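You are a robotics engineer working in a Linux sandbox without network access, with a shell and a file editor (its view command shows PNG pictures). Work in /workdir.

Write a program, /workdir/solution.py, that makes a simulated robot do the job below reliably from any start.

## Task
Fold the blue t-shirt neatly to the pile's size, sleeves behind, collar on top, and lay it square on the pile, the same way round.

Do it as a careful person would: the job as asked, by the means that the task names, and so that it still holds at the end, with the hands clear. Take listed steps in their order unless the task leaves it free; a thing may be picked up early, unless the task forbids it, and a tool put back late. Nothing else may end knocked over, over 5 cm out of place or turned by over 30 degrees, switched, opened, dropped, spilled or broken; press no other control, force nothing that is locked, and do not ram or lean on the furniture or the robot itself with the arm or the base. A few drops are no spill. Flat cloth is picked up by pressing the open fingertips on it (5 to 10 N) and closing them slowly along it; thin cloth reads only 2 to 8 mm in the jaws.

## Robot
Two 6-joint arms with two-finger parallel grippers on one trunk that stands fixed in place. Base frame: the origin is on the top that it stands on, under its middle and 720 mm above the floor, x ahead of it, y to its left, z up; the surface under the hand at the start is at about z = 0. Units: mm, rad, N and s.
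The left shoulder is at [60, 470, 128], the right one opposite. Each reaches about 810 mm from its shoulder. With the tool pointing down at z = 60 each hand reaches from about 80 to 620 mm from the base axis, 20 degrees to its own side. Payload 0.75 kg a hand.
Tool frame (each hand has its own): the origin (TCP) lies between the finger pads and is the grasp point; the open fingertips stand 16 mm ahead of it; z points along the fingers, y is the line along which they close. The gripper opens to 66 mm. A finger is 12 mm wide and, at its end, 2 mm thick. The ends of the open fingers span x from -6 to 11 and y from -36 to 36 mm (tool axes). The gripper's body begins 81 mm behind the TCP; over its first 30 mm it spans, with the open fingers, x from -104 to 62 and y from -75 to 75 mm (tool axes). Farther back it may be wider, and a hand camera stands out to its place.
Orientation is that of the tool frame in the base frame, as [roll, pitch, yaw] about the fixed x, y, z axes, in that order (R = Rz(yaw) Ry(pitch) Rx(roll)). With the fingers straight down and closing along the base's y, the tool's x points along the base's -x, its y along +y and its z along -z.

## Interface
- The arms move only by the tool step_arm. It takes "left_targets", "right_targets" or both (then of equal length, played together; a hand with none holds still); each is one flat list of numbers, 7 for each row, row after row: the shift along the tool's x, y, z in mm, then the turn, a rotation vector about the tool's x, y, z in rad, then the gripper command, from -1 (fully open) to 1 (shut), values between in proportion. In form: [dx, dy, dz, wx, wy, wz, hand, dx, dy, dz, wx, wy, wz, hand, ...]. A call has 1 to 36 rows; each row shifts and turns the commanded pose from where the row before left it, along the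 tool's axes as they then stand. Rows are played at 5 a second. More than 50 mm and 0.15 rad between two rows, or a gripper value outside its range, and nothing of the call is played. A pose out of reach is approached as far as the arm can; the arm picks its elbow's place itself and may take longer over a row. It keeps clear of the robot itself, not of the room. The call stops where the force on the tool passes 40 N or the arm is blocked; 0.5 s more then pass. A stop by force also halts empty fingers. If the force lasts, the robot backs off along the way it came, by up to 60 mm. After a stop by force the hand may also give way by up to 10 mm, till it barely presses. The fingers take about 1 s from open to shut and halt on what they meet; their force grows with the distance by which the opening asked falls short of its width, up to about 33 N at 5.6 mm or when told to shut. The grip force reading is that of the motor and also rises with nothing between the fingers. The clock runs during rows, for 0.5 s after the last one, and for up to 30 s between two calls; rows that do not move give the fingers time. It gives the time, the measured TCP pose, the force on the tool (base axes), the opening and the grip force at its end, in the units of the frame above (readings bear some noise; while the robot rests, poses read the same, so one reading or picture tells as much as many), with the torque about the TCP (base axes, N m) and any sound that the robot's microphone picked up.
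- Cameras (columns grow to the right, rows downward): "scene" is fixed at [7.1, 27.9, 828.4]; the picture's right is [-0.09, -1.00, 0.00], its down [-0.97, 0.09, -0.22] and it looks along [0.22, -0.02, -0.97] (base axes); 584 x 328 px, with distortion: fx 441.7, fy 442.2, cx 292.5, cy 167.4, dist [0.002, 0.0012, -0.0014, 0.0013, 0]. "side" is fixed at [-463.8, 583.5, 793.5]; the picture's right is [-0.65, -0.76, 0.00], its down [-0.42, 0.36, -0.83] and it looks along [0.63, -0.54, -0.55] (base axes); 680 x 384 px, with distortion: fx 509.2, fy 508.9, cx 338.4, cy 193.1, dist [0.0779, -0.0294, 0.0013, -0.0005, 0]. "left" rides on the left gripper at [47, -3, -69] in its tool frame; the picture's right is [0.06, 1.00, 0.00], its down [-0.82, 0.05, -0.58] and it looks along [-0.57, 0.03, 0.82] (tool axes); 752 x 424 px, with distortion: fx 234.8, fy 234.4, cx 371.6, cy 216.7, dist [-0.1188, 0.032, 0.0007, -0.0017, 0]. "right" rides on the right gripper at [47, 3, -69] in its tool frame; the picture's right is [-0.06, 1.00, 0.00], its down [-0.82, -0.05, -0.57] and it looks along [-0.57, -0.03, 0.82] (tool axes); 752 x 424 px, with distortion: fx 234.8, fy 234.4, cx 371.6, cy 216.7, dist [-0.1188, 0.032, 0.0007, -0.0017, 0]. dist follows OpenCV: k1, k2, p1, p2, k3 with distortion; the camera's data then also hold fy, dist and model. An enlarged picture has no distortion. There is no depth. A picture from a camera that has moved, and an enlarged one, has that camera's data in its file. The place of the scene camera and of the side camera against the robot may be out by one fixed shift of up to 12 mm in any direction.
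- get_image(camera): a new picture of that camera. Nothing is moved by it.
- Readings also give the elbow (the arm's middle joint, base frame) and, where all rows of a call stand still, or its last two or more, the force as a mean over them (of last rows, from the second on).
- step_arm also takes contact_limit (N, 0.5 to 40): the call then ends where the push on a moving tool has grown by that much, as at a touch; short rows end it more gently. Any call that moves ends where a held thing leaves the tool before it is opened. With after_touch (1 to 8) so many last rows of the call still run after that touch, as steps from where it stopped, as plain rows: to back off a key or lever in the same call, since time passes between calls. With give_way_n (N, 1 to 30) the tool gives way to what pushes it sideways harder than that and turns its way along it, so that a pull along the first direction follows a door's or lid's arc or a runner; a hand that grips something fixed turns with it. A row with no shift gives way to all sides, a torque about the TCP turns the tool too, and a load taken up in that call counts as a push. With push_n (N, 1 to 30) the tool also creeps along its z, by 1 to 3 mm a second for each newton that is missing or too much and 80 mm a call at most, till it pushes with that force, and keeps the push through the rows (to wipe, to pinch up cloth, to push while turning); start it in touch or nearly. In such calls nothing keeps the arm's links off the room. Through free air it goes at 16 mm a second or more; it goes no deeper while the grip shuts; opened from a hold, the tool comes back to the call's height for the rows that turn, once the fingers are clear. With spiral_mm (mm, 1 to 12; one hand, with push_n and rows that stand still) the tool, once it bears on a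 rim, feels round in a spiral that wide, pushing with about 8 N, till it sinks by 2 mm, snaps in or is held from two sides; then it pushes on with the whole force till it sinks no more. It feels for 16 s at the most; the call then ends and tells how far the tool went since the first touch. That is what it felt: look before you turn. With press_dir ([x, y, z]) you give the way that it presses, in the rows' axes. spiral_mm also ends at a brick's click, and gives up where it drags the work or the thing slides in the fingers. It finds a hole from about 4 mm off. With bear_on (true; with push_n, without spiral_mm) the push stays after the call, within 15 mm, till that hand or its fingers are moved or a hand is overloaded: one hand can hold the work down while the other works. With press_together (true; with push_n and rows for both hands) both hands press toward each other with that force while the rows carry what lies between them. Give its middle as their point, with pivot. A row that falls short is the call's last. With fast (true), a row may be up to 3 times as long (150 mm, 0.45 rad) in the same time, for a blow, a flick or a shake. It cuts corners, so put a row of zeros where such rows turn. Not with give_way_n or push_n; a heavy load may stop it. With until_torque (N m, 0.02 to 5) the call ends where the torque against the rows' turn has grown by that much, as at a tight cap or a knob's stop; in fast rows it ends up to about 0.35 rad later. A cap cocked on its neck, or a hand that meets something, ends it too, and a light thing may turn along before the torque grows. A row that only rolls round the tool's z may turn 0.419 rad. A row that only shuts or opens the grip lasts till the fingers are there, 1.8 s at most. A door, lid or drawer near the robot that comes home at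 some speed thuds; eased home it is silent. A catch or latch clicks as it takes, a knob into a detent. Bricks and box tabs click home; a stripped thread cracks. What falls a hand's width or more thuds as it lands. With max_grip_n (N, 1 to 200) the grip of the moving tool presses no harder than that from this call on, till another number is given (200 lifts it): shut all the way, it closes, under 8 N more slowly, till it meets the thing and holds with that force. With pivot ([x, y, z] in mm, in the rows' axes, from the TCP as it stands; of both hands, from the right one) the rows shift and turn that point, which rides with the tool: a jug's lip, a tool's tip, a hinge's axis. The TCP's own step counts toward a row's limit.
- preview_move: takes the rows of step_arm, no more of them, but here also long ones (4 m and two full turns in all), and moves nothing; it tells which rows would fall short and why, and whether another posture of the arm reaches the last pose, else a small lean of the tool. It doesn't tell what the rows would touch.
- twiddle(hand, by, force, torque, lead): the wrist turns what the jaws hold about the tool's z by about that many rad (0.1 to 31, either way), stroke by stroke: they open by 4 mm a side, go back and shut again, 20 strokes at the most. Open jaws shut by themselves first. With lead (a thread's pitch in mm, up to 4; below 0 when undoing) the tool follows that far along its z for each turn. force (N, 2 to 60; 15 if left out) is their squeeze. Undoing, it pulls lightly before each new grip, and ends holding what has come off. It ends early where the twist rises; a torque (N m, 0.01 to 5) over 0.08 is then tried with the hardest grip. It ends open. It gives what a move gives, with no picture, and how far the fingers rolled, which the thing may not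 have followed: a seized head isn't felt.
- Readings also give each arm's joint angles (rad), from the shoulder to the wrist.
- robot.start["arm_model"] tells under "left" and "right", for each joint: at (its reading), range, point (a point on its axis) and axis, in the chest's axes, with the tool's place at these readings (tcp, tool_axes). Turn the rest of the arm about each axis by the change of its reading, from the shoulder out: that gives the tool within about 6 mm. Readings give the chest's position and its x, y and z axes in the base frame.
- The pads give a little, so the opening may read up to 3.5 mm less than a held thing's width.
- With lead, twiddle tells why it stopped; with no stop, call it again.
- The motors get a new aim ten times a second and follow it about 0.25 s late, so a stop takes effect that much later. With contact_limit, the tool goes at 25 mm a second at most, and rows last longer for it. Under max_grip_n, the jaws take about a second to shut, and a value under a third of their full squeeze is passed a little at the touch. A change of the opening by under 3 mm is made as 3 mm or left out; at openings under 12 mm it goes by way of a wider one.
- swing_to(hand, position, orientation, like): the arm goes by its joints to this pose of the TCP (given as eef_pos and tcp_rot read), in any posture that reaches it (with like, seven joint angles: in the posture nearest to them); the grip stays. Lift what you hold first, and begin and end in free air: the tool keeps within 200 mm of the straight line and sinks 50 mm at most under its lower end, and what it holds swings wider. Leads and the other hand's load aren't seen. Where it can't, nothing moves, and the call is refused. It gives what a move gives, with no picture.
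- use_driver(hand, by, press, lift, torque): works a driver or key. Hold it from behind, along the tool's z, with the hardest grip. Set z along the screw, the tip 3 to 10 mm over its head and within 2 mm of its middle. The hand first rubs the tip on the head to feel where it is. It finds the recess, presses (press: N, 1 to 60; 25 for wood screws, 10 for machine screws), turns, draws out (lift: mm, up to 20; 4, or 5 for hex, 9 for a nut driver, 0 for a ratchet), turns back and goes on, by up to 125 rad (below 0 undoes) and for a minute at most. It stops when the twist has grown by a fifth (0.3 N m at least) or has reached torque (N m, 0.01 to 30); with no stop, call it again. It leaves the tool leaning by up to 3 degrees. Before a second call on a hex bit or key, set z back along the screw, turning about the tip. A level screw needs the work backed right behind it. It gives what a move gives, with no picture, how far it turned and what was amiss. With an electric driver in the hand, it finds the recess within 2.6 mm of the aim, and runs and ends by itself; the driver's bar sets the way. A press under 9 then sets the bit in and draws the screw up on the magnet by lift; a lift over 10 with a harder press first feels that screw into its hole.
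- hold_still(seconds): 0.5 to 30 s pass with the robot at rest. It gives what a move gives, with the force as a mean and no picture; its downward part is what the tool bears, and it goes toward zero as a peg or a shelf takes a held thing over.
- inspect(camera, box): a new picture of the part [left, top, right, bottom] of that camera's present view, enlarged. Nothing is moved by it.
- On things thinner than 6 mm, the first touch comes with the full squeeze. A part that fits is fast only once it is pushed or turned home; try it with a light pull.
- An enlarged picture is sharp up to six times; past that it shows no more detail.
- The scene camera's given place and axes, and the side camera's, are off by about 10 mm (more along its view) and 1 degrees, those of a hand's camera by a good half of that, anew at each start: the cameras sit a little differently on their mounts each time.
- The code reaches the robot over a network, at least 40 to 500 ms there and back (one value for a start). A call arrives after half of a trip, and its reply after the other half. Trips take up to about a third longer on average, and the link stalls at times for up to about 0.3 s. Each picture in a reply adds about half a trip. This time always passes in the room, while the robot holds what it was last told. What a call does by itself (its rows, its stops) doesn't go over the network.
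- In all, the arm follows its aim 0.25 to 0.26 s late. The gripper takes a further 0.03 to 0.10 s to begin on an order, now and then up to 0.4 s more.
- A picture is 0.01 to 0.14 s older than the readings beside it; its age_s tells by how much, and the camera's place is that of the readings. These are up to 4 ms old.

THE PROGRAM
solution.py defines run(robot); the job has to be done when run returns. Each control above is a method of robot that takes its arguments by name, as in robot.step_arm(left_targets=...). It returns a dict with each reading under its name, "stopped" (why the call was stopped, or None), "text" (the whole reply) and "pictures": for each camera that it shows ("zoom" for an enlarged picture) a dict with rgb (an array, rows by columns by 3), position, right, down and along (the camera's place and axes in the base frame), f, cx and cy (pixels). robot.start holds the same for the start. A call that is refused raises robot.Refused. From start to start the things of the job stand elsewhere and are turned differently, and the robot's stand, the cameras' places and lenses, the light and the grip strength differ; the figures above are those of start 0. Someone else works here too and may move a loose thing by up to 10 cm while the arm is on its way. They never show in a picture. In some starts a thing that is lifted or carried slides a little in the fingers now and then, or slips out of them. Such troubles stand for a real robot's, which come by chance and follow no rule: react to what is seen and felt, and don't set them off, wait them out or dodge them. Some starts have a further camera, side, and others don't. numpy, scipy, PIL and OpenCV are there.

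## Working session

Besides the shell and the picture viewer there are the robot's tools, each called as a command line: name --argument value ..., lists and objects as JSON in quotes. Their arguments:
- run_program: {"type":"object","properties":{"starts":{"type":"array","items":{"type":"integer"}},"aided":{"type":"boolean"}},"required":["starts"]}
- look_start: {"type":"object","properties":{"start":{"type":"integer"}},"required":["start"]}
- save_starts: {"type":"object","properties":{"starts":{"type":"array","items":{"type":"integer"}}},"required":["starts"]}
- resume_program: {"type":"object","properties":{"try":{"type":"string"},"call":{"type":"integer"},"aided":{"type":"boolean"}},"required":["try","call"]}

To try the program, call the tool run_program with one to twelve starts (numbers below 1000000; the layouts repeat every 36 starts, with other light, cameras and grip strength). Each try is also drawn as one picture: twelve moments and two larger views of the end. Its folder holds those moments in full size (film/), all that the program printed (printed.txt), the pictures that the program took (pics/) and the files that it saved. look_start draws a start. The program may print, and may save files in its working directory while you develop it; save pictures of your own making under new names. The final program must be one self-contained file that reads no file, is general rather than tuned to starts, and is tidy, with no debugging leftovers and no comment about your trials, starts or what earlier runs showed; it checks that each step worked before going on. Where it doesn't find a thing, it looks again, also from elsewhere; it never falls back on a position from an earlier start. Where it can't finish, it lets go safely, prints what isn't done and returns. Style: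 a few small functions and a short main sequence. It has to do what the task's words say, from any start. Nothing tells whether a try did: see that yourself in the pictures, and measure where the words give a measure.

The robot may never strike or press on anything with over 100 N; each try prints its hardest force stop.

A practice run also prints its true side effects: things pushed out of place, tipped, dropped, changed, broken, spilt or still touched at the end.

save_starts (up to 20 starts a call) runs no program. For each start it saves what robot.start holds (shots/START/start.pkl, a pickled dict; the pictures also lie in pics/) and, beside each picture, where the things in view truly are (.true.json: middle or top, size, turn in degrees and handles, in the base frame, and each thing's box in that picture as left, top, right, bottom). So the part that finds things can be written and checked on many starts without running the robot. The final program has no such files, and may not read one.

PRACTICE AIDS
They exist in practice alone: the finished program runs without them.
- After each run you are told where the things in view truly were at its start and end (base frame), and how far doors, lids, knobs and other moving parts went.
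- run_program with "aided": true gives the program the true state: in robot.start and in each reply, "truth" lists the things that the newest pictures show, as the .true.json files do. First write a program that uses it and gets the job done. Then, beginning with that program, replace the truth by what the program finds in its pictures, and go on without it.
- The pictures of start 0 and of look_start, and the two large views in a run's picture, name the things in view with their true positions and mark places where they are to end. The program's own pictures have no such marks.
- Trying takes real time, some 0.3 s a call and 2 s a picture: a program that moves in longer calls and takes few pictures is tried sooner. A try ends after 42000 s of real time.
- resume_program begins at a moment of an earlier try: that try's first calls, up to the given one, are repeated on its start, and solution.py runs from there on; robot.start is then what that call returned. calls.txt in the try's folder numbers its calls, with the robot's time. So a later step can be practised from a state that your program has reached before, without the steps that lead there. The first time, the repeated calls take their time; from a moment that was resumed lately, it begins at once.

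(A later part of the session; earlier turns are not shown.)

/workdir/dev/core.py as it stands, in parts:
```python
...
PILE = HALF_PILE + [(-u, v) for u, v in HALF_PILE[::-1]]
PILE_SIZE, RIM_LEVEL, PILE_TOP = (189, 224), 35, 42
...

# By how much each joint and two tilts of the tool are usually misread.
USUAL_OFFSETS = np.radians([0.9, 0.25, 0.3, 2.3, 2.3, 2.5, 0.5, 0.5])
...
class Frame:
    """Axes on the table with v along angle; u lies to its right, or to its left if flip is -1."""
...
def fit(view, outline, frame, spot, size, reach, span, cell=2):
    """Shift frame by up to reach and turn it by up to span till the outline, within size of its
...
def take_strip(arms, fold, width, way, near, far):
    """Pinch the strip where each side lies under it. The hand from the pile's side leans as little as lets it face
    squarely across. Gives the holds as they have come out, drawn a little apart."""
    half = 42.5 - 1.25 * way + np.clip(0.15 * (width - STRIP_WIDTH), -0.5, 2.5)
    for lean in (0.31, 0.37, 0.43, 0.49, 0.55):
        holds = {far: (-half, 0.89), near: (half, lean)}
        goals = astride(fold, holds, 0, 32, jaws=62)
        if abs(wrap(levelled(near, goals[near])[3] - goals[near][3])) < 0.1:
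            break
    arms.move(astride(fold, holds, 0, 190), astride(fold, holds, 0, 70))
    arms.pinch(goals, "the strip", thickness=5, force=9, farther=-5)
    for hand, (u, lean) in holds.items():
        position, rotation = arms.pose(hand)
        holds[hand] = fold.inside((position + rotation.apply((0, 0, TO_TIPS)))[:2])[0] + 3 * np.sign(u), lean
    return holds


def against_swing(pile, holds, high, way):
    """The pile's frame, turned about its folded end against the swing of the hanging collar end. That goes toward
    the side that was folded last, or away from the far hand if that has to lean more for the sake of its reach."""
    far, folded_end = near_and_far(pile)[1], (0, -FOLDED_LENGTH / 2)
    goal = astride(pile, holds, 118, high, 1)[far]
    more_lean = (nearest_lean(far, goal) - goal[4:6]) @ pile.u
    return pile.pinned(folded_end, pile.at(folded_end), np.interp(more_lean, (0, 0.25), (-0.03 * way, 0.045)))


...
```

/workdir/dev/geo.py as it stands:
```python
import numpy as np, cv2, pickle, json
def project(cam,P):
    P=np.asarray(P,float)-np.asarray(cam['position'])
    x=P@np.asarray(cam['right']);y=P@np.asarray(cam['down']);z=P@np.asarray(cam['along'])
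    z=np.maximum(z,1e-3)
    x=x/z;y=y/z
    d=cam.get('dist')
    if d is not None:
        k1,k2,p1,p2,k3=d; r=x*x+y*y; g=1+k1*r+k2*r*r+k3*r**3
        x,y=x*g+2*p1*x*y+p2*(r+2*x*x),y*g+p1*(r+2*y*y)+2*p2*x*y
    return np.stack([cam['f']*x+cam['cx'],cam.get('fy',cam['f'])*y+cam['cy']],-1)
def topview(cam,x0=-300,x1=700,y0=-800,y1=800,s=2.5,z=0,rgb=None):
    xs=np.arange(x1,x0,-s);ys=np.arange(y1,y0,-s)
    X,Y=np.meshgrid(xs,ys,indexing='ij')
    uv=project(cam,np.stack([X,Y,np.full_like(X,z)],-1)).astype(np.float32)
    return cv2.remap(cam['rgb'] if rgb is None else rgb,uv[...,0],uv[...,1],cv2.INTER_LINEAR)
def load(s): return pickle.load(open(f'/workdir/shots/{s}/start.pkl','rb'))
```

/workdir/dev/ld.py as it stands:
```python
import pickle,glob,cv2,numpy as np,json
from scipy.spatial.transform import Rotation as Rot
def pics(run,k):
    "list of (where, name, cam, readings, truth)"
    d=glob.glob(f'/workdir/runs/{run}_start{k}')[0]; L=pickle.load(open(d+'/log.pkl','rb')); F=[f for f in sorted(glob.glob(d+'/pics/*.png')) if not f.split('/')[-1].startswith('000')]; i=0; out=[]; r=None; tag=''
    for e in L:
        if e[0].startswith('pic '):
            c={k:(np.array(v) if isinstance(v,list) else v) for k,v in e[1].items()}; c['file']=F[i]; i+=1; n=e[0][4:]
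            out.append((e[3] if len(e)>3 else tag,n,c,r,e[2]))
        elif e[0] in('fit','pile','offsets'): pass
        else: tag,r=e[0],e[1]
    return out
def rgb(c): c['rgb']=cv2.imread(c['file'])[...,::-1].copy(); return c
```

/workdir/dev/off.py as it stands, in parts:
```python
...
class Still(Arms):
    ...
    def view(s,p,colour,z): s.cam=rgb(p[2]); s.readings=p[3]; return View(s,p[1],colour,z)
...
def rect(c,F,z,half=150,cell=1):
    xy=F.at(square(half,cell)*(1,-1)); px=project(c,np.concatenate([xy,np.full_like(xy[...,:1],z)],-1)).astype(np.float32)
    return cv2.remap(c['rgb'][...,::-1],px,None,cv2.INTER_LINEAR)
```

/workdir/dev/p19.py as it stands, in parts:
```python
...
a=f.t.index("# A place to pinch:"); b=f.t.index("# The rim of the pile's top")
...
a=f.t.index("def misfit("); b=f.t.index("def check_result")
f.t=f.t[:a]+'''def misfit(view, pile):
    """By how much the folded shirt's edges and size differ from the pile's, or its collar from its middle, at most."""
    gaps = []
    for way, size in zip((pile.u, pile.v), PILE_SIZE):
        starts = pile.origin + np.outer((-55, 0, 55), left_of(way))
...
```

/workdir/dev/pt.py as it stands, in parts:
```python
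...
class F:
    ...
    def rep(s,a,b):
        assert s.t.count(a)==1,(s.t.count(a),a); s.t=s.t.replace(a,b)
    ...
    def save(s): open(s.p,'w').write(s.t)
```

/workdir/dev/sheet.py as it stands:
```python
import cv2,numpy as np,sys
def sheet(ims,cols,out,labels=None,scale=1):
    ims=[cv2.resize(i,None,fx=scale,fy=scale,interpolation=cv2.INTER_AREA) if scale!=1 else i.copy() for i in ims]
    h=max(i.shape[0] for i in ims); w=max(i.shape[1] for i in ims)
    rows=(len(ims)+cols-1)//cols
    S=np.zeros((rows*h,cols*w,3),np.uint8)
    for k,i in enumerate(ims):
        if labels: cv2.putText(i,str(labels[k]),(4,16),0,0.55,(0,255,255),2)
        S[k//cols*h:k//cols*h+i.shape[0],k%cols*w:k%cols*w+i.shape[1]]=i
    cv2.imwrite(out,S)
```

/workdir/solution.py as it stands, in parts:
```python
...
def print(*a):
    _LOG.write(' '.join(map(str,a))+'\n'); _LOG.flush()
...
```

run_program --starts '[437,450,294,266,275,280,282,413,406,513,515,351]' --aided true

```text
start 437: the program ran to its end; ended at 239 s after 169 calls; force stops 0; side effects: none; picture: runs/058_start437/film.png
truly, at the start (base frame, mm): blue t-shirt middle [161.0, -160.0, 25.0], its own corners (two of the hem, then the upper outer ends) [[201.0, -168.0, 2.0], [153.0, -126.0, 39.0], [122.0, -58.0, 18.0], [229.0, -255.0, 1.0]], the middle of its top edge [34.0, -127.0, 5.0], 23% lying open; folded t-shirt middle [140.0, 219.0, 31.0], turned 62.0 degrees; folded t-shirt middle [132.0, 216.0, 10.0], turned 59.0 degrees
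truly, at the end (base frame, mm): blue t-shirt middle [146.0, 217.0, 54.0], its own corners (two of the hem, then the upper outer ends) [[56.0, 212.0, 45.0], [122.0, 309.0, 45.0], [98.0, 296.0, 43.0], [99.0, 269.0, 46.0]], the middle of its top edge [22.0, 255.0, 34.0], 32% lying open; folded t-shirt middle [140.0, 219.0, 31.0], turned 62.0 degrees; folded t-shirt middle [132.0, 216.0, 10.0], turned 59.0 degrees

start 450: the program ran to its end; ended at 269 s after 166 calls; force stops 0; side effects: none; picture: runs/058_start450/film.png
truly, at the start (base frame, mm): blue t-shirt middle [160.0, -99.0, 25.0], its own corners (two of the hem, then the upper outer ends) [[193.0, -123.0, 2.0], [167.0, -65.0, 39.0], [168.0, 10.0, 18.0], [181.0, -214.0, 1.0]], the middle of its top edge [60.0, -15.0, 5.0], 23% lying open; folded t-shirt middle [213.0, 203.0, 31.0], turned 118.0 degrees; folded t-shirt middle [207.0, 199.0, 10.0], turned 115.0 degrees
truly, at the end (base frame, mm): blue t-shirt middle [230.0, 206.0, 55.0], its own corners (two of the hem, then the upper outer ends) [[182.0, 140.0, 46.0], [146.0, 237.0, 49.0], [171.0, 213.0, 44.0], [161.0, 179.0, 63.0]], the middle of its top edge [119.0, 138.0, 42.0], 31% lying open; folded t-shirt middle [213.0, 203.0, 31.0], turned 118.0 degrees; folded t-shirt middle [207.0, 199.0, 10.0], turned 115.0 degrees

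start 294: the program ran to its end; ended at 294 s after 166 calls; force stops 0; side effects: none; picture: runs/058_start294/film.png
truly, at the start (base frame, mm): blue t-shirt middle [249.0, 71.0, 25.0], its own corners (two of the hem, then the upper outer ends) [[211.0, 84.0, 2.0], [254.0, 37.0, 38.0], [274.0, -36.0, 18.0], [193.0, 174.0, 1.0]], the middle of its top edge [371.0, 23.0, 5.0], 23% lying open; folded t-shirt middle [192.0, -247.0, 31.0], turned -81.0 degrees; folded t-shirt middle [203.0, -236.0, 10.0], turned -84.0 degrees
truly, at the end (base frame, mm): blue t-shirt middle [176.0, -247.0, 58.0], its own corners (two of the hem, then the upper outer ends) [[252.0, -210.0, 44.0], [232.0, -274.0, 53.0], [242.0, -212.0, 65.0], [209.0, -226.0, 60.0]], the middle of its top edge [297.0, -216.0, 43.0], 28% lying open; folded t-shirt middle [192.0, -247.0, 31.0], turned -81.0 degrees; folded t-shirt middle [203.0, -236.0, 10.0], turned -84.0 degrees

start 266: the program ran to its end; ended at 242 s after 166 calls; force stops 0; side effects: none; picture: runs/058_start266/film.png
truly, at the start (base frame, mm): blue t-shirt middle [200.0, 67.0, 25.0], its own corners (two of the hem, then the upper outer ends) [[171.0, 96.0, 2.0], [188.0, 34.0, 38.0], [176.0, -40.0, 18.0], [196.0, 184.0, 1.0]], the middle of its top edge [287.0, -31.0, 5.0], 22% lying open; folded t-shirt middle [169.0, -223.0, 31.0], turned -71.0 degrees; folded t-shirt middle [178.0, -213.0, 10.0], turned -73.0 degrees
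truly, at the end (base frame, mm): blue t-shirt middle [173.0, -229.0, 57.0], its own corners (two of the hem, then the upper outer ends) [[214.0, -181.0, 43.0], [233.0, -243.0, 54.0], [224.0, -202.0, 56.0], [216.0, -213.0, 43.0]], the middle of its top edge [289.0, -203.0, 31.0], 30% lying open; folded t-shirt middle [169.0, -223.0, 31.0], turned -71.0 degrees; folded t-shirt middle [178.0, -213.0, 10.0], turned -73.0 degrees

start 275: the program ran to its end; ended at 320 s after 169 calls; force stops 0; side effects: none; picture: runs/058_start275/film.png
truly, at the start (base frame, mm): blue t-shirt middle [205.0, 48.0, 25.0], its own corners (two of the hem, then the upper outer ends) [[167.0, 62.0, 2.0], [208.0, 14.0, 39.0], [229.0, -59.0, 18.0], [152.0, 152.0, 1.0]], the middle of its top edge [326.0, -3.0, 5.0], 22% lying open; folded t-shirt middle [71.0, -211.0, 31.0], turned -106.0 degrees
truly, at the end (base frame, mm): blue t-shirt middle [59.0, -199.0, 54.0], its own corners (two of the hem, then the upper outer ends) [[152.0, -163.0, 46.0], [115.0, -262.0, 47.0], [130.0, -207.0, 59.0], [95.0, -220.0, 50.0]], the middle of its top edge [180.0, -220.0, 43.0], 31% lying open; folded t-shirt middle [71.0, -210.0, 31.0], turned -106.0 degrees; folded t-shirt middle [81.0, -210.0, 10.0], turned -109.0 degrees

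start 280: the program ran to its end; ended at 235 s after 168 calls; force stops 0; side effects: none; picture: runs/058_start280/film.png
truly, at the start (base frame, mm): blue t-shirt middle [178.0, -77.0, 25.0], its own corners (two of the hem, then the upper outer ends) [[213.0, -97.0, 2.0], [180.0, -42.0, 39.0], [172.0, 32.0, 18.0], [212.0, -189.0, 1.0]], the middle of its top edge [68.0, -6.0, 5.0], 22% lying open; folded t-shirt middle [273.0, 261.0, 31.0], turned 65.0 degrees; folded t-shirt middle [264.0, 257.0, 10.0], turned 63.0 degrees
truly, at the end (base frame, mm): blue t-shirt middle [282.0, 254.0, 54.0], its own corners (two of the hem, then the upper outer ends) [[190.0, 249.0, 43.0], [230.0, 310.0, 51.0], [221.0, 293.0, 50.0], [221.0, 304.0, 52.0]], the middle of its top edge [171.0, 304.0, 43.0], 32% lying open; folded t-shirt middle [273.0, 261.0, 31.0], turned 65.0 degrees; folded t-shirt middle [264.0, 257.0, 10.0], turned 63.0 degrees

start 282: the program ran to its end; ended at 254 s after 166 calls; force stops 0; side effects: none; picture: runs/058_start282/film.png
truly, at the start (base frame, mm): blue t-shirt middle [230.0, -38.0, 25.0], its own corners (two of the hem, then the upper outer ends) [[263.0, -61.0, 2.0], [236.0, -3.0, 39.0], [237.0, 72.0, 18.0], [253.0, -152.0, 1.0]], the middle of its top edge [129.0, 45.0, 5.0], 23% lying open; folded t-shirt middle [220.0, 252.0, 31.0], turned 63.0 degrees; folded t-shirt middle [211.0, 248.0, 10.0], turned 61.0 degrees
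truly, at the end (base frame, mm): blue t-shirt middle [235.0, 246.0, 56.0], its own corners (two of the hem, then the upper outer ends) [[148.0, 256.0, 55.0], [182.0, 307.0, 45.0], [188.0, 264.0, 43.0], [180.0, 293.0, 56.0]], the middle of its top edge [125.0, 293.0, 43.0], 29% lying open; folded t-shirt middle [218.0, 258.0, 31.0], turned 64.0 degrees; folded t-shirt middle [211.0, 248.0, 10.0], turned 61.0 degrees

start 413: the program ran to its end; ended at 304 s after 169 calls; force stops 0; side effects: none; picture: runs/058_start413/film.png
truly, at the start (base frame, mm): blue t-shirt middle [286.0, 87.0, 25.0], its own corners (two of the hem, then the upper outer ends) [[247.0, 96.0, 2.0], [293.0, 53.0, 39.0], [322.0, -16.0, 18.0], [221.0, 185.0, 1.0]], the middle of its top edge [412.0, 49.0, 5.0], 23% lying open; folded t-shirt middle [220.0, -252.0, 31.0], turned -56.0 degrees; folded t-shirt middle [225.0, -247.0, 10.0], turned -59.0 degrees
truly, at the end (base frame, mm): blue t-shirt middle [212.0, -259.0, 56.0], its own corners (two of the hem, then the upper outer ends) [[236.0, -188.0, 43.0], [322.0, -294.0, 51.0], [254.0, -205.0, 61.0], [260.0, -236.0, 43.0]], the middle of its top edge [313.0, -185.0, 43.0], 32% lying open; folded t-shirt middle [220.0, -253.0, 31.0], turned -56.0 degrees; folded t-shirt middle [225.0, -247.0, 10.0], turned -59.0 degrees

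start 406: the program ran to its end; ended at 247 s after 168 calls; force stops 0; side effects: none; picture: runs/058_start406/film.png
truly, at the start (base frame, mm): blue t-shirt middle [193.0, -71.0, 25.0], its own corners (two of the hem, then the upper outer ends) [[223.0, -99.0, 2.0], [204.0, -38.0, 39.0], [212.0, 36.0, 18.0], [203.0, -188.0, 1.0]], the middle of its top edge [102.0, 23.0, 5.0], 23% lying open; folded t-shirt middle [231.0, 267.0, 31.0], turned 85.0 degrees; folded t-shirt middle [221.0, 268.0, 10.0], turned 82.0 degrees
truly, at the end (base frame, mm): blue t-shirt middle [242.0, 271.0, 56.0], its own corners (two of the hem, then the upper outer ends) [[159.0, 220.0, 47.0], [184.0, 311.0, 55.0], [168.0, 315.0, 52.0], [170.0, 286.0, 50.0]], the middle of its top edge [120.0, 280.0, 43.0], 31% lying open; folded t-shirt middle [231.0, 267.0, 31.0], turned 85.0 degrees; folded t-shirt middle [221.0, 268.0, 10.0], turned 82.0 degrees

start 513: the program ran to its end; ended at 237 s after 166 calls; force stops 0; side effects: none; picture: runs/058_start513/film.png
truly, at the start (base frame, mm): blue t-shirt middle [189.0, -71.0, 25.0], its own corners (two of the hem, then the upper outer ends) [[225.0, -91.0, 2.0], [192.0, -36.0, 39.0], [183.0, 38.0, 18.0], [225.0, -182.0, 1.0]], the middle of its top edge [79.0, -1.0, 5.0], 23% lying open; folded t-shirt middle [170.0, 185.0, 31.0], turned 89.0 degrees; folded t-shirt middle [160.0, 183.0, 10.0], turned 87.0 degrees
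truly, at the end (base frame, mm): blue t-shirt middle [180.0, 188.0, 56.0], its own corners (two of the hem, then the upper outer ends) [[97.0, 143.0, 45.0], [128.0, 230.0, 48.0], [124.0, 204.0, 42.0], [118.0, 219.0, 63.0]], the middle of its top edge [59.0, 184.0, 43.0], 30% lying open; folded t-shirt middle [170.0, 185.0, 31.0], turned 89.0 degrees; folded t-shirt middle [160.0, 183.0, 10.0], turned 87.0 degrees

start 515: the program ran to its end; ended at 231 s after 169 calls; force stops 0; side effects: none; picture: runs/058_start515/film.png
truly, at the start (base frame, mm): blue t-shirt middle [199.0, -123.0, 25.0], its own corners (two of the hem, then the upper outer ends) [[228.0, -151.0, 2.0], [210.0, -90.0, 39.0], [221.0, -16.0, 18.0], [205.0, -240.0, 1.0]], the middle of its top edge [110.0, -26.0, 5.0], 23% lying open; folded t-shirt middle [127.0, 233.0, 31.0], turned 117.0 degrees; folded t-shirt middle [121.0, 228.0, 10.0], turned 115.0 degrees
truly, at the end (base frame, mm): blue t-shirt middle [135.0, 245.0, 55.0], its own corners (two of the hem, then the upper outer ends) [[102.0, 162.0, 49.0], [67.0, 232.0, 54.0], [47.0, 239.0, 52.0], [69.0, 205.0, 59.0]], the middle of its top edge [20.0, 198.0, 43.0], 32% lying open; folded t-shirt middle [127.0, 233.0, 31.0], turned 117.0 degrees; folded t-shirt middle [121.0, 228.0, 10.0], turned 115.0 degrees

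start 351: the program ran to its end; ended at 305 s after 166 calls; force stops 0; side effects: none; picture: runs/058_start351/film.png
truly, at the start (base frame, mm): blue t-shirt middle [226.0, -88.0, 25.0], its own corners (two of the hem, then the upper outer ends) [[255.0, -116.0, 2.0], [237.0, -55.0, 38.0], [248.0, 19.0, 18.0], [232.0, -205.0, 1.0]], the middle of its top edge [137.0, 9.0, 5.0], 23% lying open; folded t-shirt middle [260.0, 229.0, 31.0], turned 103.0 degrees; folded t-shirt middle [250.0, 216.0, 10.0], turned 100.0 degrees
truly, at the end (base frame, mm): blue t-shirt middle [272.0, 234.0, 55.0], its own corners (two of the hem, then the upper outer ends) [[207.0, 180.0, 44.0], [215.0, 268.0, 51.0], [217.0, 225.0, 44.0], [203.0, 264.0, 54.0]], the middle of its top edge [147.0, 206.0, 43.0], 30% lying open; folded t-shirt middle [260.0, 229.0, 31.0], turned 103.0 degrees; folded t-shirt middle [250.0, 216.0, 10.0], turned 100.0 degrees
```

```bash
cd /workdir/dev; cp core.py ../solution.py; cat > r58.py <<'E'
from off import *
import re
run=sys.argv[1]; R=[]
for d in sorted(glob.glob(f'/workdir/runs/{run}_*')):
    k=d.split('start')[-1]; T=open(d+'/log.txt').read()
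    S=np.array(re.findall(r'SIDEWAYS c (\S+) score (\S+) edges (\S+) (\S+)',T),float); U=re.findall(r'TURN (\S+)',T)
    O=[np.array(eval(x)) for x in re.findall(r'TRUTH laid\d (\[\[.*?\]\]) top',T)]; H=[np.array(eval(x)) for x in re.findall(r'TRUTH hang\d (\[\[.*?\]\]) top',T)]
    f=np.array(eval(re.findall(r'TRUTH fold (\[\[.*?\]\]) top',T)[0]))
    row=np.array([[o[4,0],s[0],(s[3]-s[2])/2,s[2]+s[3],o[0,0],o[1,0],h[4,0]] for o,s,h in zip(O,S,H)]); R.append(row)
    print(k,'L%2d'%(int(k)%36),'strip neck %3d hem %3d %3d |'%(f[4,0],f[0,0],f[1,0]),' | '.join('c %3d/%3d m %3d w %3d hem %3d %3d h %3d'%tuple(r) for r in row),'turn',U[-1])
R=np.array(R); ok=(R[:,:,3]>150).all(1); print('mean',R[ok].mean(0)); print('sd',R[ok].std(0)); print('roll effect per +0.12',((R[ok,1]-R[ok,2])/2).mean(0),((R[ok,1]-R[ok,2])/2).std(0))
E
python3 r58.py 058; cat > v58.py <<'E'
from off import *
run=sys.argv[1]; ims=[];lab=[]
for k in sys.argv[2:]:
    P=pics(run,k); L=pickle.load(open(f'/workdir/runs/{run}_start{k}/log.pkl','rb')); F=Frame(*[e[1:] for e in L if e[0]=='pile'][-1])
    B=[p for p in P if p[1]=='scene' and 'lay_on_pile' in p[0]]; S=[p for p in B if 'sideways' in p[0]]; E=[p for p in P if p[1]=='scene' and '_finish' in p[0]]
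    F,_=fit(Still().view(B[0],pale,RIM_LEVEL),PILE,F,(0,50),(170,130),40,0)
    for n,p in list(zip(('plain','roll+','roll-','turned'),S))+[('end',E[0])]:
        im=rect(rgb(p[2]),F,52,145,1.1); c=len(im)//2; cv2.rectangle(im,(c-86,c-104),(c+86,c+104),(0,0,255),1); ims.append(im); lab.append(k+' '+n)
sheet(ims,5,'/workdir/view/a.png',lab,1)
E
python3 v58.py 058 437 450 294 266 275 280
```

```text
266 L14 strip neck   7 hem -18  57 | c   4/  4 m  -1 w 188 hem -39  20 h  -4 | c  11/  2 m   1 w 194 hem -29  22 h  12 | c   9/  0 m   3 w 198 hem -35  27 h -16 | c  19/  7 m  15 w 193 hem -26  39 h -34 turn 0.004
275 L23 strip neck  -7 hem -39  79 | c -19/-14 m   1 w 185 hem -68  77 h  -8 | c -20/-14 m  -2 w 190 hem -70  39 h   7 | c -20/-16 m   0 w 189 hem -68  37 h -21 | c -19/-16 m   0 w 199 hem -67  39 h  -7 turn -0.024
280 L28 strip neck -11 hem -31  36 | c   3/  6 m   9 w 196 hem -43  22 h -14 | c   2/  4 m   7 w 203 hem -47  29 h  14 | c   0/  6 m   6 w 211 hem -36  32 h -13 | c  -7/ -2 m   0 w 216 hem -49  23 h  -9 turn 0.052
282 L30 strip neck  -6 hem -30  17 | c  -5/-10 m  -7 w 188 hem -35  15 h  11 | c  -9/-14 m  -8 w 189 hem -49  15 h  22 | c -11/-16 m -12 w 196 hem -45  14 h  -7 | c  -9/-14 m  -4 w 191 hem -32  28 h  20 turn -0.052
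294 L 6 strip neck  12 hem -14  54 | c -15/-13 m   3 w 176 hem -40  37 h -16 | c -13/-11 m   3 w 178 hem -32  27 h  -6 | c -20/-17 m  -3 w 180 hem -35  31 h -27 | c -15/-11 m   0 w 176 hem -29  32 h -14 turn -0.014
351 L27 strip neck  -9 hem -34  30 | c   3/  0 m   2 w 175 hem -39  50 h   6 | c   1/ -4 m   3 w 181 hem -42  54 h  23 | c   4/ -1 m   8 w 186 hem -38  54 h   1 | c   4/  2 m   8 w 191 hem -35  49 h   7 turn 0.011
406 L10 strip neck -10 hem -46  37 | c  10/ 10 m  17 w 198 hem -59  44 h  12 | c  11/  8 m  20 w 211 hem -46  46 h  35 | c   6/  6 m  16 w 213 hem -46  48 h   0 | c   3/  0 m  12 w 215 hem -54  37 h  -5 turn 0.095
413 L17 strip neck  10 hem -20  80 | c  -1/  0 m   6 w 202 hem -42  71 h  -6 | c  -2/ -2 m   5 w 203 hem -40  79 h  12 | c  -7/ -6 m   1 w 207 hem -49  92 h -19 | c  -5/ -7 m   5 w 210 hem -46  90 h  -2 turn 0.025
437 L 5 strip neck -14 hem -53  10 | c -17/-23 m   1 w 211 hem -60  65 h -16 | c -21/-24 m  -1 w 211 hem -55  69 h  -6 | c -23/-28 m   3 w 225 hem -52  73 h -22 | c -20/-24 m   5 w 224 hem -43  74 h  -8 turn -0.043
450 L18 strip neck -10 hem -45  17 | c -10/ -9 m  -5 w 188 hem -52  50 h   2 | c  -3/ -1 m  -3 w 184 hem -43  49 h  -5 | c -13/-12 m  -6 w 191 hem -50  51 h -11 | c  -8/ -7 m  -5 w 188 hem -40  60 h   1 turn -0.042
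513 L 9 strip neck  -6 hem -48  27 | c   2/  2 m   8 w 197 hem -39  38 h -17 | c   2/  4 m   6 w 195 hem -38  49 h  14 | c   0/  0 m   7 w 196 hem -41  56 h -11 | c  -3/ -4 m   3 w 195 hem -44  43 h  -8 turn 0.041
515 L11 strip neck  27 hem -69   8 | c  27/ 22 m  19 w 196 hem -54  33 h  27 | c  30/ 27 m  21 w 201 hem -39  34 h  36 | c  25/ 18 m  20 w 209 hem -47  35 h  14 | c  21/ 16 m  17 w 210 hem -51  26 h  -7 turn 0.129
mean [[ -1.5  -2.1   4.6 191.7 -47.5  43.5  -1.9]
 [ -0.9  -2.1   4.5 195.  -44.2  42.7  13.2]
 [ -4.2  -5.5   3.8 200.1 -45.2  45.8 -11. ]
 [ -3.2  -5.    4.8 200.7 -43.   45.   -5.5]]
sd [[12.4 11.8  7.5 10.  10.2 19.2 13.2]
 [13.7 12.5  8.6 10.6 10.4 18.1 13.8]
 [13.6 12.2  8.6 12.5  9.  20.5 11.1]
 [12.6 10.3  7.  13.6 11.1 19.5 12.2]]
roll effect per +0.12 [ 1.6  1.7  0.4 -2.5  0.5 -1.6 12.1] [1.6 1.9 1.7 1.9 2.9 1.9 3.7]
```

View /workdir/view/a.png

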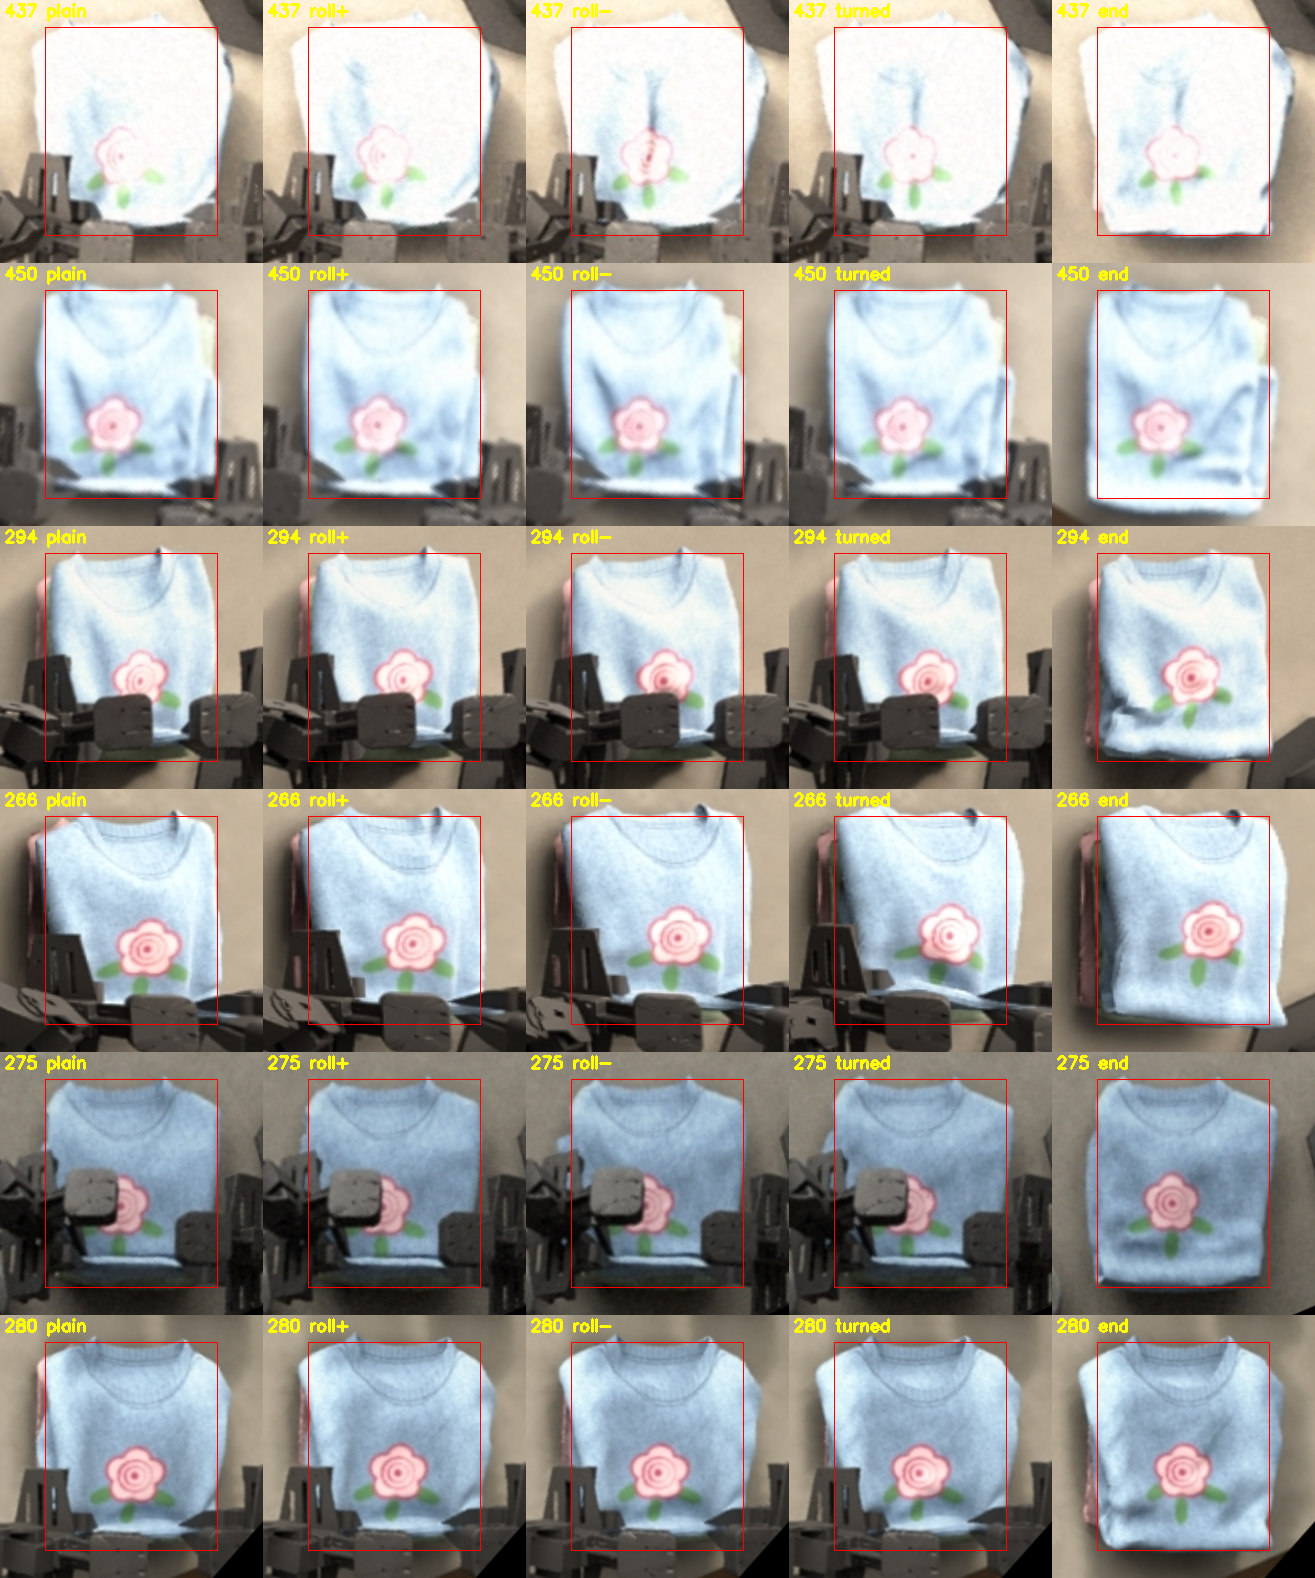

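```bash
cd /workdir/dev; d=../runs/058_start266; grep -n "HOLDS" -A400 $d/log.txt | grep -v "FIT\|TRUTH\|vs truth" | cut -d- -f2- | cut -c1-150 | head -75; tail -2 $d/log.txt
```

```text
42.75303534294353), 0.89), 'right': (np.float64(44.137223949036915), 0.31)}
113 lay_on_pile wall 106 clock 171.1 
    l cmd [ 253. -129.  292.] off [ -8.1   3.2 -10.9] rot [ 0.6  0.3 -0.6] tilt 64 cross 0 F [-2.3, 10.8, -2.8] w 6.2 gf 25
    r cmd [ 303. -226.  292.] off [-11.1   0.5  -9.5] rot [0.8 0.8 0.1] tilt 31 cross 1 F [-8.4, 1.7, -5.6] w 6.4 gf 24
  TURN 0.000 roll 0.00
115 lay_on_pile wall 26 clock 172.5 
    l cmd [ 251. -128.  262.] off [ 2.  -0.1  9.4] rot [-0.1 -0.6 -0.7] tilt 64 cross 1 F [1.5, -6.1, 6.1] w 6.2 gf 25
    r cmd [ 300. -227.  275.] off [-0.3  0.2  6.5] rot [0.9 0.5 0.3] tilt 31 cross -1 F [0.4, 5.0, 4.4] w 6.4 gf 24
116 lay_on_pile wall 24 clock 173.8 
    l cmd [ 242. -131.  245.] off [3.6 0.9 5.4] rot [-0.  -0.6 -0.3] tilt 63 cross 1 F [2.2, -5.9, 5.5] w 6.2 gf 25
    r cmd [ 292. -230.  258.] off [ 4.7  1.1 -7.4] rot [ 0.5  1.3 -0.2] tilt 31 cross -0 F [9.7, 9.0, 4.5] w 6.4 gf 24
117 lay_on_pile wall 24 clock 175.0 
    l cmd [ 215. -140.  217.] off [1.5 1.8 8.3] rot [-0.6 -0.4 -0.2] tilt 63 cross 0 F [0.8, -6.6, 5.2] w 6.2 gf 25
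    r cmd [ 266. -240.  229.] off [ 0.1  1.  -1.1] rot [ 0.7  1.2 -0.1] tilt 31 cross -0 F [9.0, 10.1, 3.7] w 6.4 gf 24
118 lay_on_pile wall 44 clock 176.9 
    l cmd [ 121. -178.  131.] off [3.7 4.1 2.4] rot [ 0.2 -0.5 -0.1] tilt 56 cross 1 F [2.3, 11.1, 1.4] w 6.2 gf 24
    r cmd [ 172. -275.  133.] off [0.6 0.3 2.8] rot [ 0.8  0.7 -0.4] tilt 26 cross -0 F [7.1, 7.8, 2.8] w 6.4 gf 23
121 lay_on_pile wall 40 clock 178.5 
    l cmd [  69. -198.   87.] off [5.2 1.4 0.3] rot [-0.  -1.  -0.1] tilt 51 cross -2 F [2.8, 14.1, 1.0] w 6.2 gf 24
    r cmd [ 118. -295.   89.] off [ 1.3 -0.6  2.1] rot [ 0.9  0.5 -0.5] tilt 22 cross -0 F [5.5, 8.2, 2.8] w 6.4 gf 24
122 lay_on_pile wall 41 clock 179.7 
    l cmd [  55. -204.   76.] off [6.8 2.3 2.9] rot [-1.2 -1.6  0.4] tilt 48 cross -5 F [2.6, 16.6, 0.8] w 6.2 gf 24
    r cmd [ 103. -302.   78.] off [0.9 1.1 0.3] rot [ 0.7  0.1 -0.5] tilt 25 cross -1 F [4.0, 7.8, 4.6] w 6.4 gf 24
  SIDEWAYS c 4 score 0.89 edges 95 93
  TURN 0.000 roll 0.12
124 lay_on_pile wall 87 clock 183.2 
    l cmd [ 253. -124.  301.] off [ -6.    0.6 -15.1] rot [ 0.2 -0.7 -0.5] tilt 65 cross 1 F [1.6, -7.0, -7.2] w 6.2 gf 25
    r cmd [ 305. -226.  302.] off [-9.2  2.2 -4.8] rot [0.9 0.7 0.5] tilt 31 cross -0 F [-11.2, 0.5, -9.2] w 6.4 gf 23
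126 lay_on_pile wall 29 clock 184.7 
    l cmd [ 251. -128.  256.] off [1.1 2.4 9.8] rot [-2.1 -1.3 -0.1] tilt 66 cross 1 F [1.5, -4.6, 3.0] w 6.2 gf 24
    r cmd [ 300. -227.  281.] off [-0.6  1.2  3.8] rot [0.9 0.9 0.8] tilt 31 cross -1 F [1.7, 8.0, 5.0] w 6.4 gf 24
127 lay_on_pile wall 27 clock 186.1 
    l cmd [ 241. -131.  240.] off [3.6 1.6 5.6] rot [-1.9 -1.4 -0. ] tilt 66 cross 1 F [1.3, -7.4, 5.4] w 6.2 gf 24
    r cmd [ 292. -230.  264.] off [ 4.4  0.2 -4.2] rot [0.5 1.5 0.5] tilt 31 cross 0 F [9.7, 10.4, 4.5] w 6.4 gf 24
128 lay_on_pile wall 26 clock 187.3 
    l cmd [ 215. -139.  210.] off [ 2.5 -1.2  7.5] rot [-2.3 -1.3 -0.2] tilt 64 cross 1 F [2.0, -4.7, 2.9] w 6.2 gf 25
    r cmd [ 266. -240.  235.] off [ 3.8 -0.9 -1.1] rot [0.5 1.4 0.1] tilt 31 cross 0 F [9.3, 10.4, 2.7] w 6.4 gf 23
129 lay_on_pile wall 43 clock 189.1 
    l cmd [ 121. -178.  127.] off [1.4 1.1 2. ] rot [-1.6 -1.3 -0.2] tilt 58 cross 2 F [2.6, 8.8, 1.9] w 6.2 gf 25
    r cmd [ 172. -275.  137.] off [ 0.1 -3.4  0.8] rot [ 0.9  0.8 -0.1] tilt 26 cross -0 F [6.5, 9.1, 1.4] w 6.4 gf 24
130 lay_on_pile wall 36 clock 190.5 
    l cmd [  69. -198.   87.] off [7.9 4.2 0.2] rot [-1.4 -1.8 -0. ] tilt 52 cross -2 F [2.9, 12.7, 0.9] w 6.2 gf 25
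    r cmd [ 118. -295.   89.] off [ 3.4 -0.9  1.5] rot [ 0.9  0.3 -0.5] tilt 22 cross -1 F [4.5, 7.2, 2.8] w 6.4 gf 24
131 lay_on_pile wall 31 clock 191.6 
    l cmd [  55. -204.   76.] off [11.6  5.2  6.9] rot [-3.9 -4.3  0.9] tilt 52 cross -3 F [3.3, 15.1, 2.1] w 6.2 gf 25
    r cmd [ 103. -302.   78.] off [5.4 3.  3.5] rot [-0.6 -0.6 -0.9] tilt 24 cross -1 F [4.5, 8.0, 3.7] w 6.4 gf 24
  SIDEWAYS c 2 score 0.90 edges 96 98
  TURN 0.000 roll -0.12
133 lay_on_pile wall 83 clock 195.1 
    l cmd [ 254. -123.  313.] off [-12.6  16.8 -18.4] rot [-2.  -3.1 -0.1] tilt 68 cross 2 F [4.1, -11.5, -9.3] w 6.2 gf 24
    r cmd [ 305. -226.  290.] off [-10.7  14.8   1.4] rot [0.1 0.4 1.5] tilt 30 cross -0 F [-12.7, 4.2, -7.3] w 6.4 gf 24
135 lay_on_pile wall 32 clock 196.7 
    l cmd [ 250. -126.  273.] off [-1.4  2.6 10.7] rot [-4.1 -3.4  0. ] tilt 69 cross 2 F [1.6, -3.4, -1.1] w 6.2 gf 25
    r cmd [ 300. -227.  269.] off [1.2 0.  0.7] rot [0.5 0.9 1.7] tilt 31 cross -1 F [7.7, 14.1, 7.5] w 6.4 gf 23
136 lay_on_pile wall 35 clock 198.2 
    l cmd [ 242. -131.  251.] off [ 5.  -1.   4.9] rot [-4.  -3.4  0.6] tilt 68 cross 2 F [1.8, -8.2, 3.4] w 6.2 gf 25
    r cmd [ 292. -230.  252.] off [ 6.  -5.3 -4.2] rot [-0.   0.8  1.1] tilt 30 cross -0 F [7.6, 12.1, 6.4] w 6.4 gf 23
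137 lay_on_pile wall 32 clock 199.4 
    l cmd [ 214. -140.  223.] off [3.4 0.5 8.7] rot [-4.9 -3.6  0.2] tilt 69 cross 2 F [2.7, -8.1, 1.3] w 6.2 gf 25
    r cmd [ 266. -240.  223.] off [ 4.7 -4.   0.2] rot [0.  0.5 0.6] tilt 30 cross -1 F [8.0, 10.9, 4.6] w 6.4 gf 24
138 lay_on_pile wall 55 clock 201.2 
    l cmd [ 121. -178.  134.] off [ 9.  -3.3 -0.4] rot [-3.9 -3.8  0.4] tilt 61 cross 2 F [1.6, 10.5, 1.4] w 6.2 gf 24
    r cmd [ 172. -275.  130.] off [ 7.8 -9.1  0.1] rot [-0.2  0.2 -0.2] tilt 25 cross -1 F [8.5, 8.6, 3.2] w 6.4 gf 24
139 lay_on_pile wall 38 clock 202.5 
    l cmd [  69. -198.   87.] off [ 6.2  0.2 -2.5] rot [-3.9 -4.4  0.6] tilt 55 cross 0 F [2.9, 14.1, 2.6] w 6.2 gf 24
    r cmd [ 118. -295.   89.] off [ 2.2 -1.4 -0. ] rot [-0.4 -0.4 -0.5] tilt 20 cross -1 F [4.6, 6.8, 1.9] w 6.4 gf 23
140 lay_on_pile wall 31 clock 203.4 
    l cmd [  55. -204.   76.] off [15.1  5.2  6.8] rot [-6.4 -7.3  1.7] tilt 55 cross -1 F [2.0, 15.0, 2.9] w 6.2 gf 25
    r cmd [ 103. -302.   78.] off [10.9  5.2  8. ] rot [-3.2 -1.5 -0.5] tilt 21 cross -1 F [6.9, 6.8, 3.2] w 6.4 gf 24
  SIDEWAYS c -0 score 0.90 edges 96 102
  TURN 0.004 roll 0.00
142 lay_on_pile wall 100 clock 206.9 
    l cmd [ 253. -123.  307.] off [-19.1  31.4 -11.2] rot [-4.7 -6.4  1. ] tilt 72 cross 4 F [6.0, -16.9, -8.6] w 6.2 gf 24
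    r cmd [ 304. -225.  296.] off [-13.5  27.3  -2.5] rot [-1.8 -0.7  2. ] tilt 28 cross -1 F [-12.1, 5.0, -6.8] w 6.4 gf 24
144 lay_on_pile wall 30 clock 208.3 
WARN spread/basel:-43 take.home_in/polel:-13 lay_on_pile.take_strip/hands:-11 lay_on_pile/polel:-20 lay_on_pile/baser:-23 lay_on_pile.let_go.open_jaws/baser:-23 lay_on_pile.let_go/polel:-19 lay_on_pile.let_go/baser:-28 check_result.park.rise/baser:-28 check_result.park/polel:-23 check_result.park/baser:-31
total wall 2658
```

View /workdir/runs/058_start266/film.png

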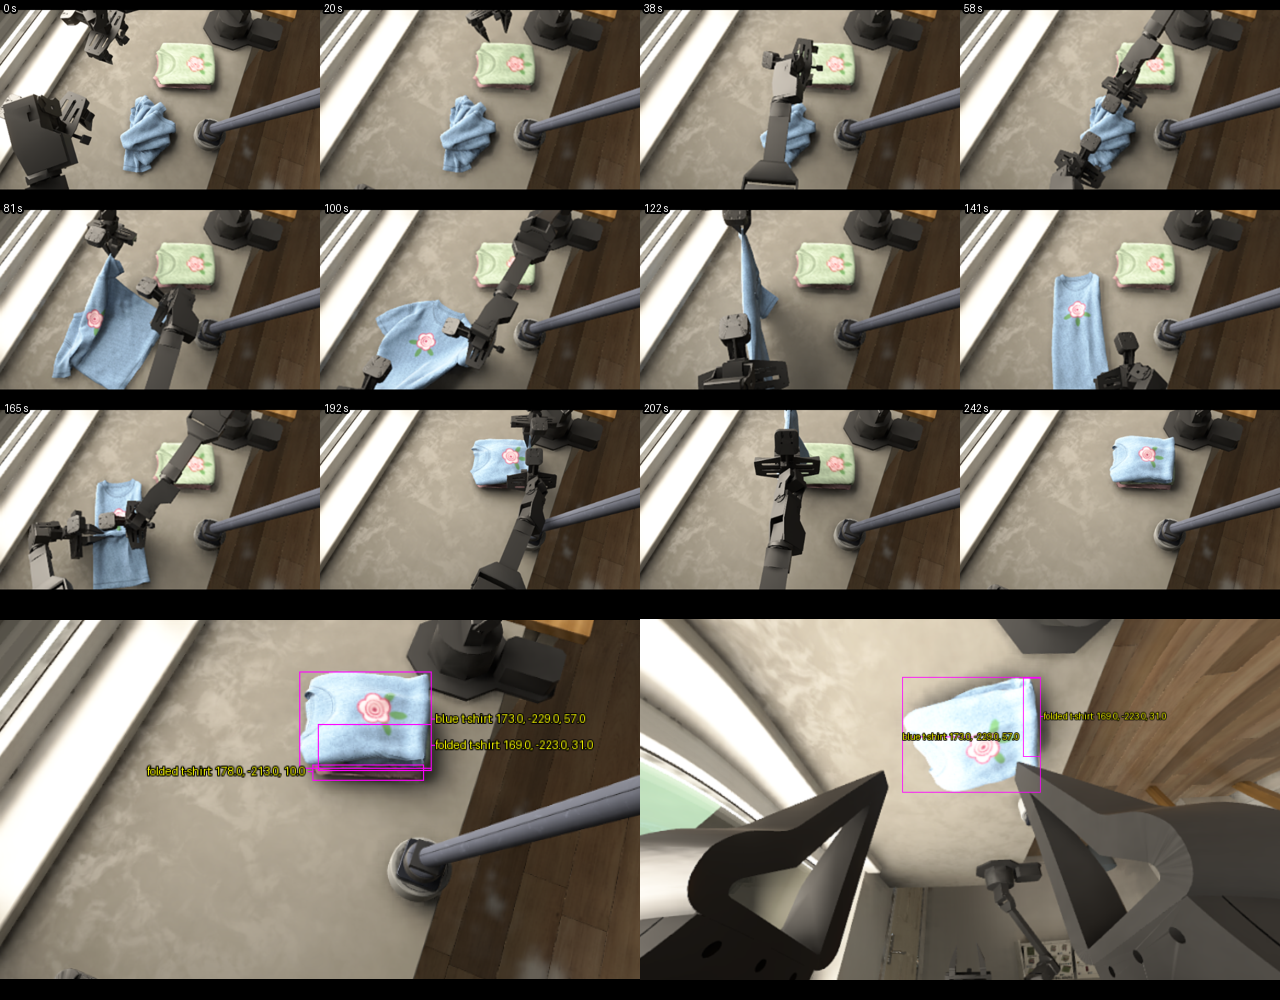

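```bash
cd /workdir/dev; python3 - <<'E'
from pt import F
f=F('core.py')
f.rep('''# By how much each joint''','''# The way on which the doubled strip is laid on the pile: v, the height over the pile, and how far it is still lifted.
WAY_DOWN = [(117, 221, 1), (108, 204, 1), (80, 176, 1), (-20, 81, 0.6), (-77, 37, 0), (-94, 26, 0)]

# By how much each joint''')
f.rep('''[0] + 3 * np.sign(u), lean''','''[0] + 7 * np.sign(u), lean''')
f.rep('''squarely across. Gives the holds as they have come out, drawn a little apart."""''','''squarely across. Gives the holds as they have come out, drawn apart so that no pleat forms between them."""''')
a=f.s.index('def against_swing') if hasattr(f,'s') else None
print([k for k in vars(f)])
f.save()
E
cat pt.py
```

```text
['p', 't']
"patch helpers"
class F:
    def __init__(s,p): s.p=p; s.t=open(p).read()
    def rep(s,a,b):
        assert s.t.count(a)==1,(s.t.count(a),a); s.t=s.t.replace(a,b)
    def between(s,a,b,new):
        assert s.t.count(a)==1,(s.t.count(a),a); i=s.t.index(a); j=s.t.index(b,i+1); s.t=s.t[:i]+new+s.t[j:]
    def save(s): open(s.p,'w').write(s.t)
```

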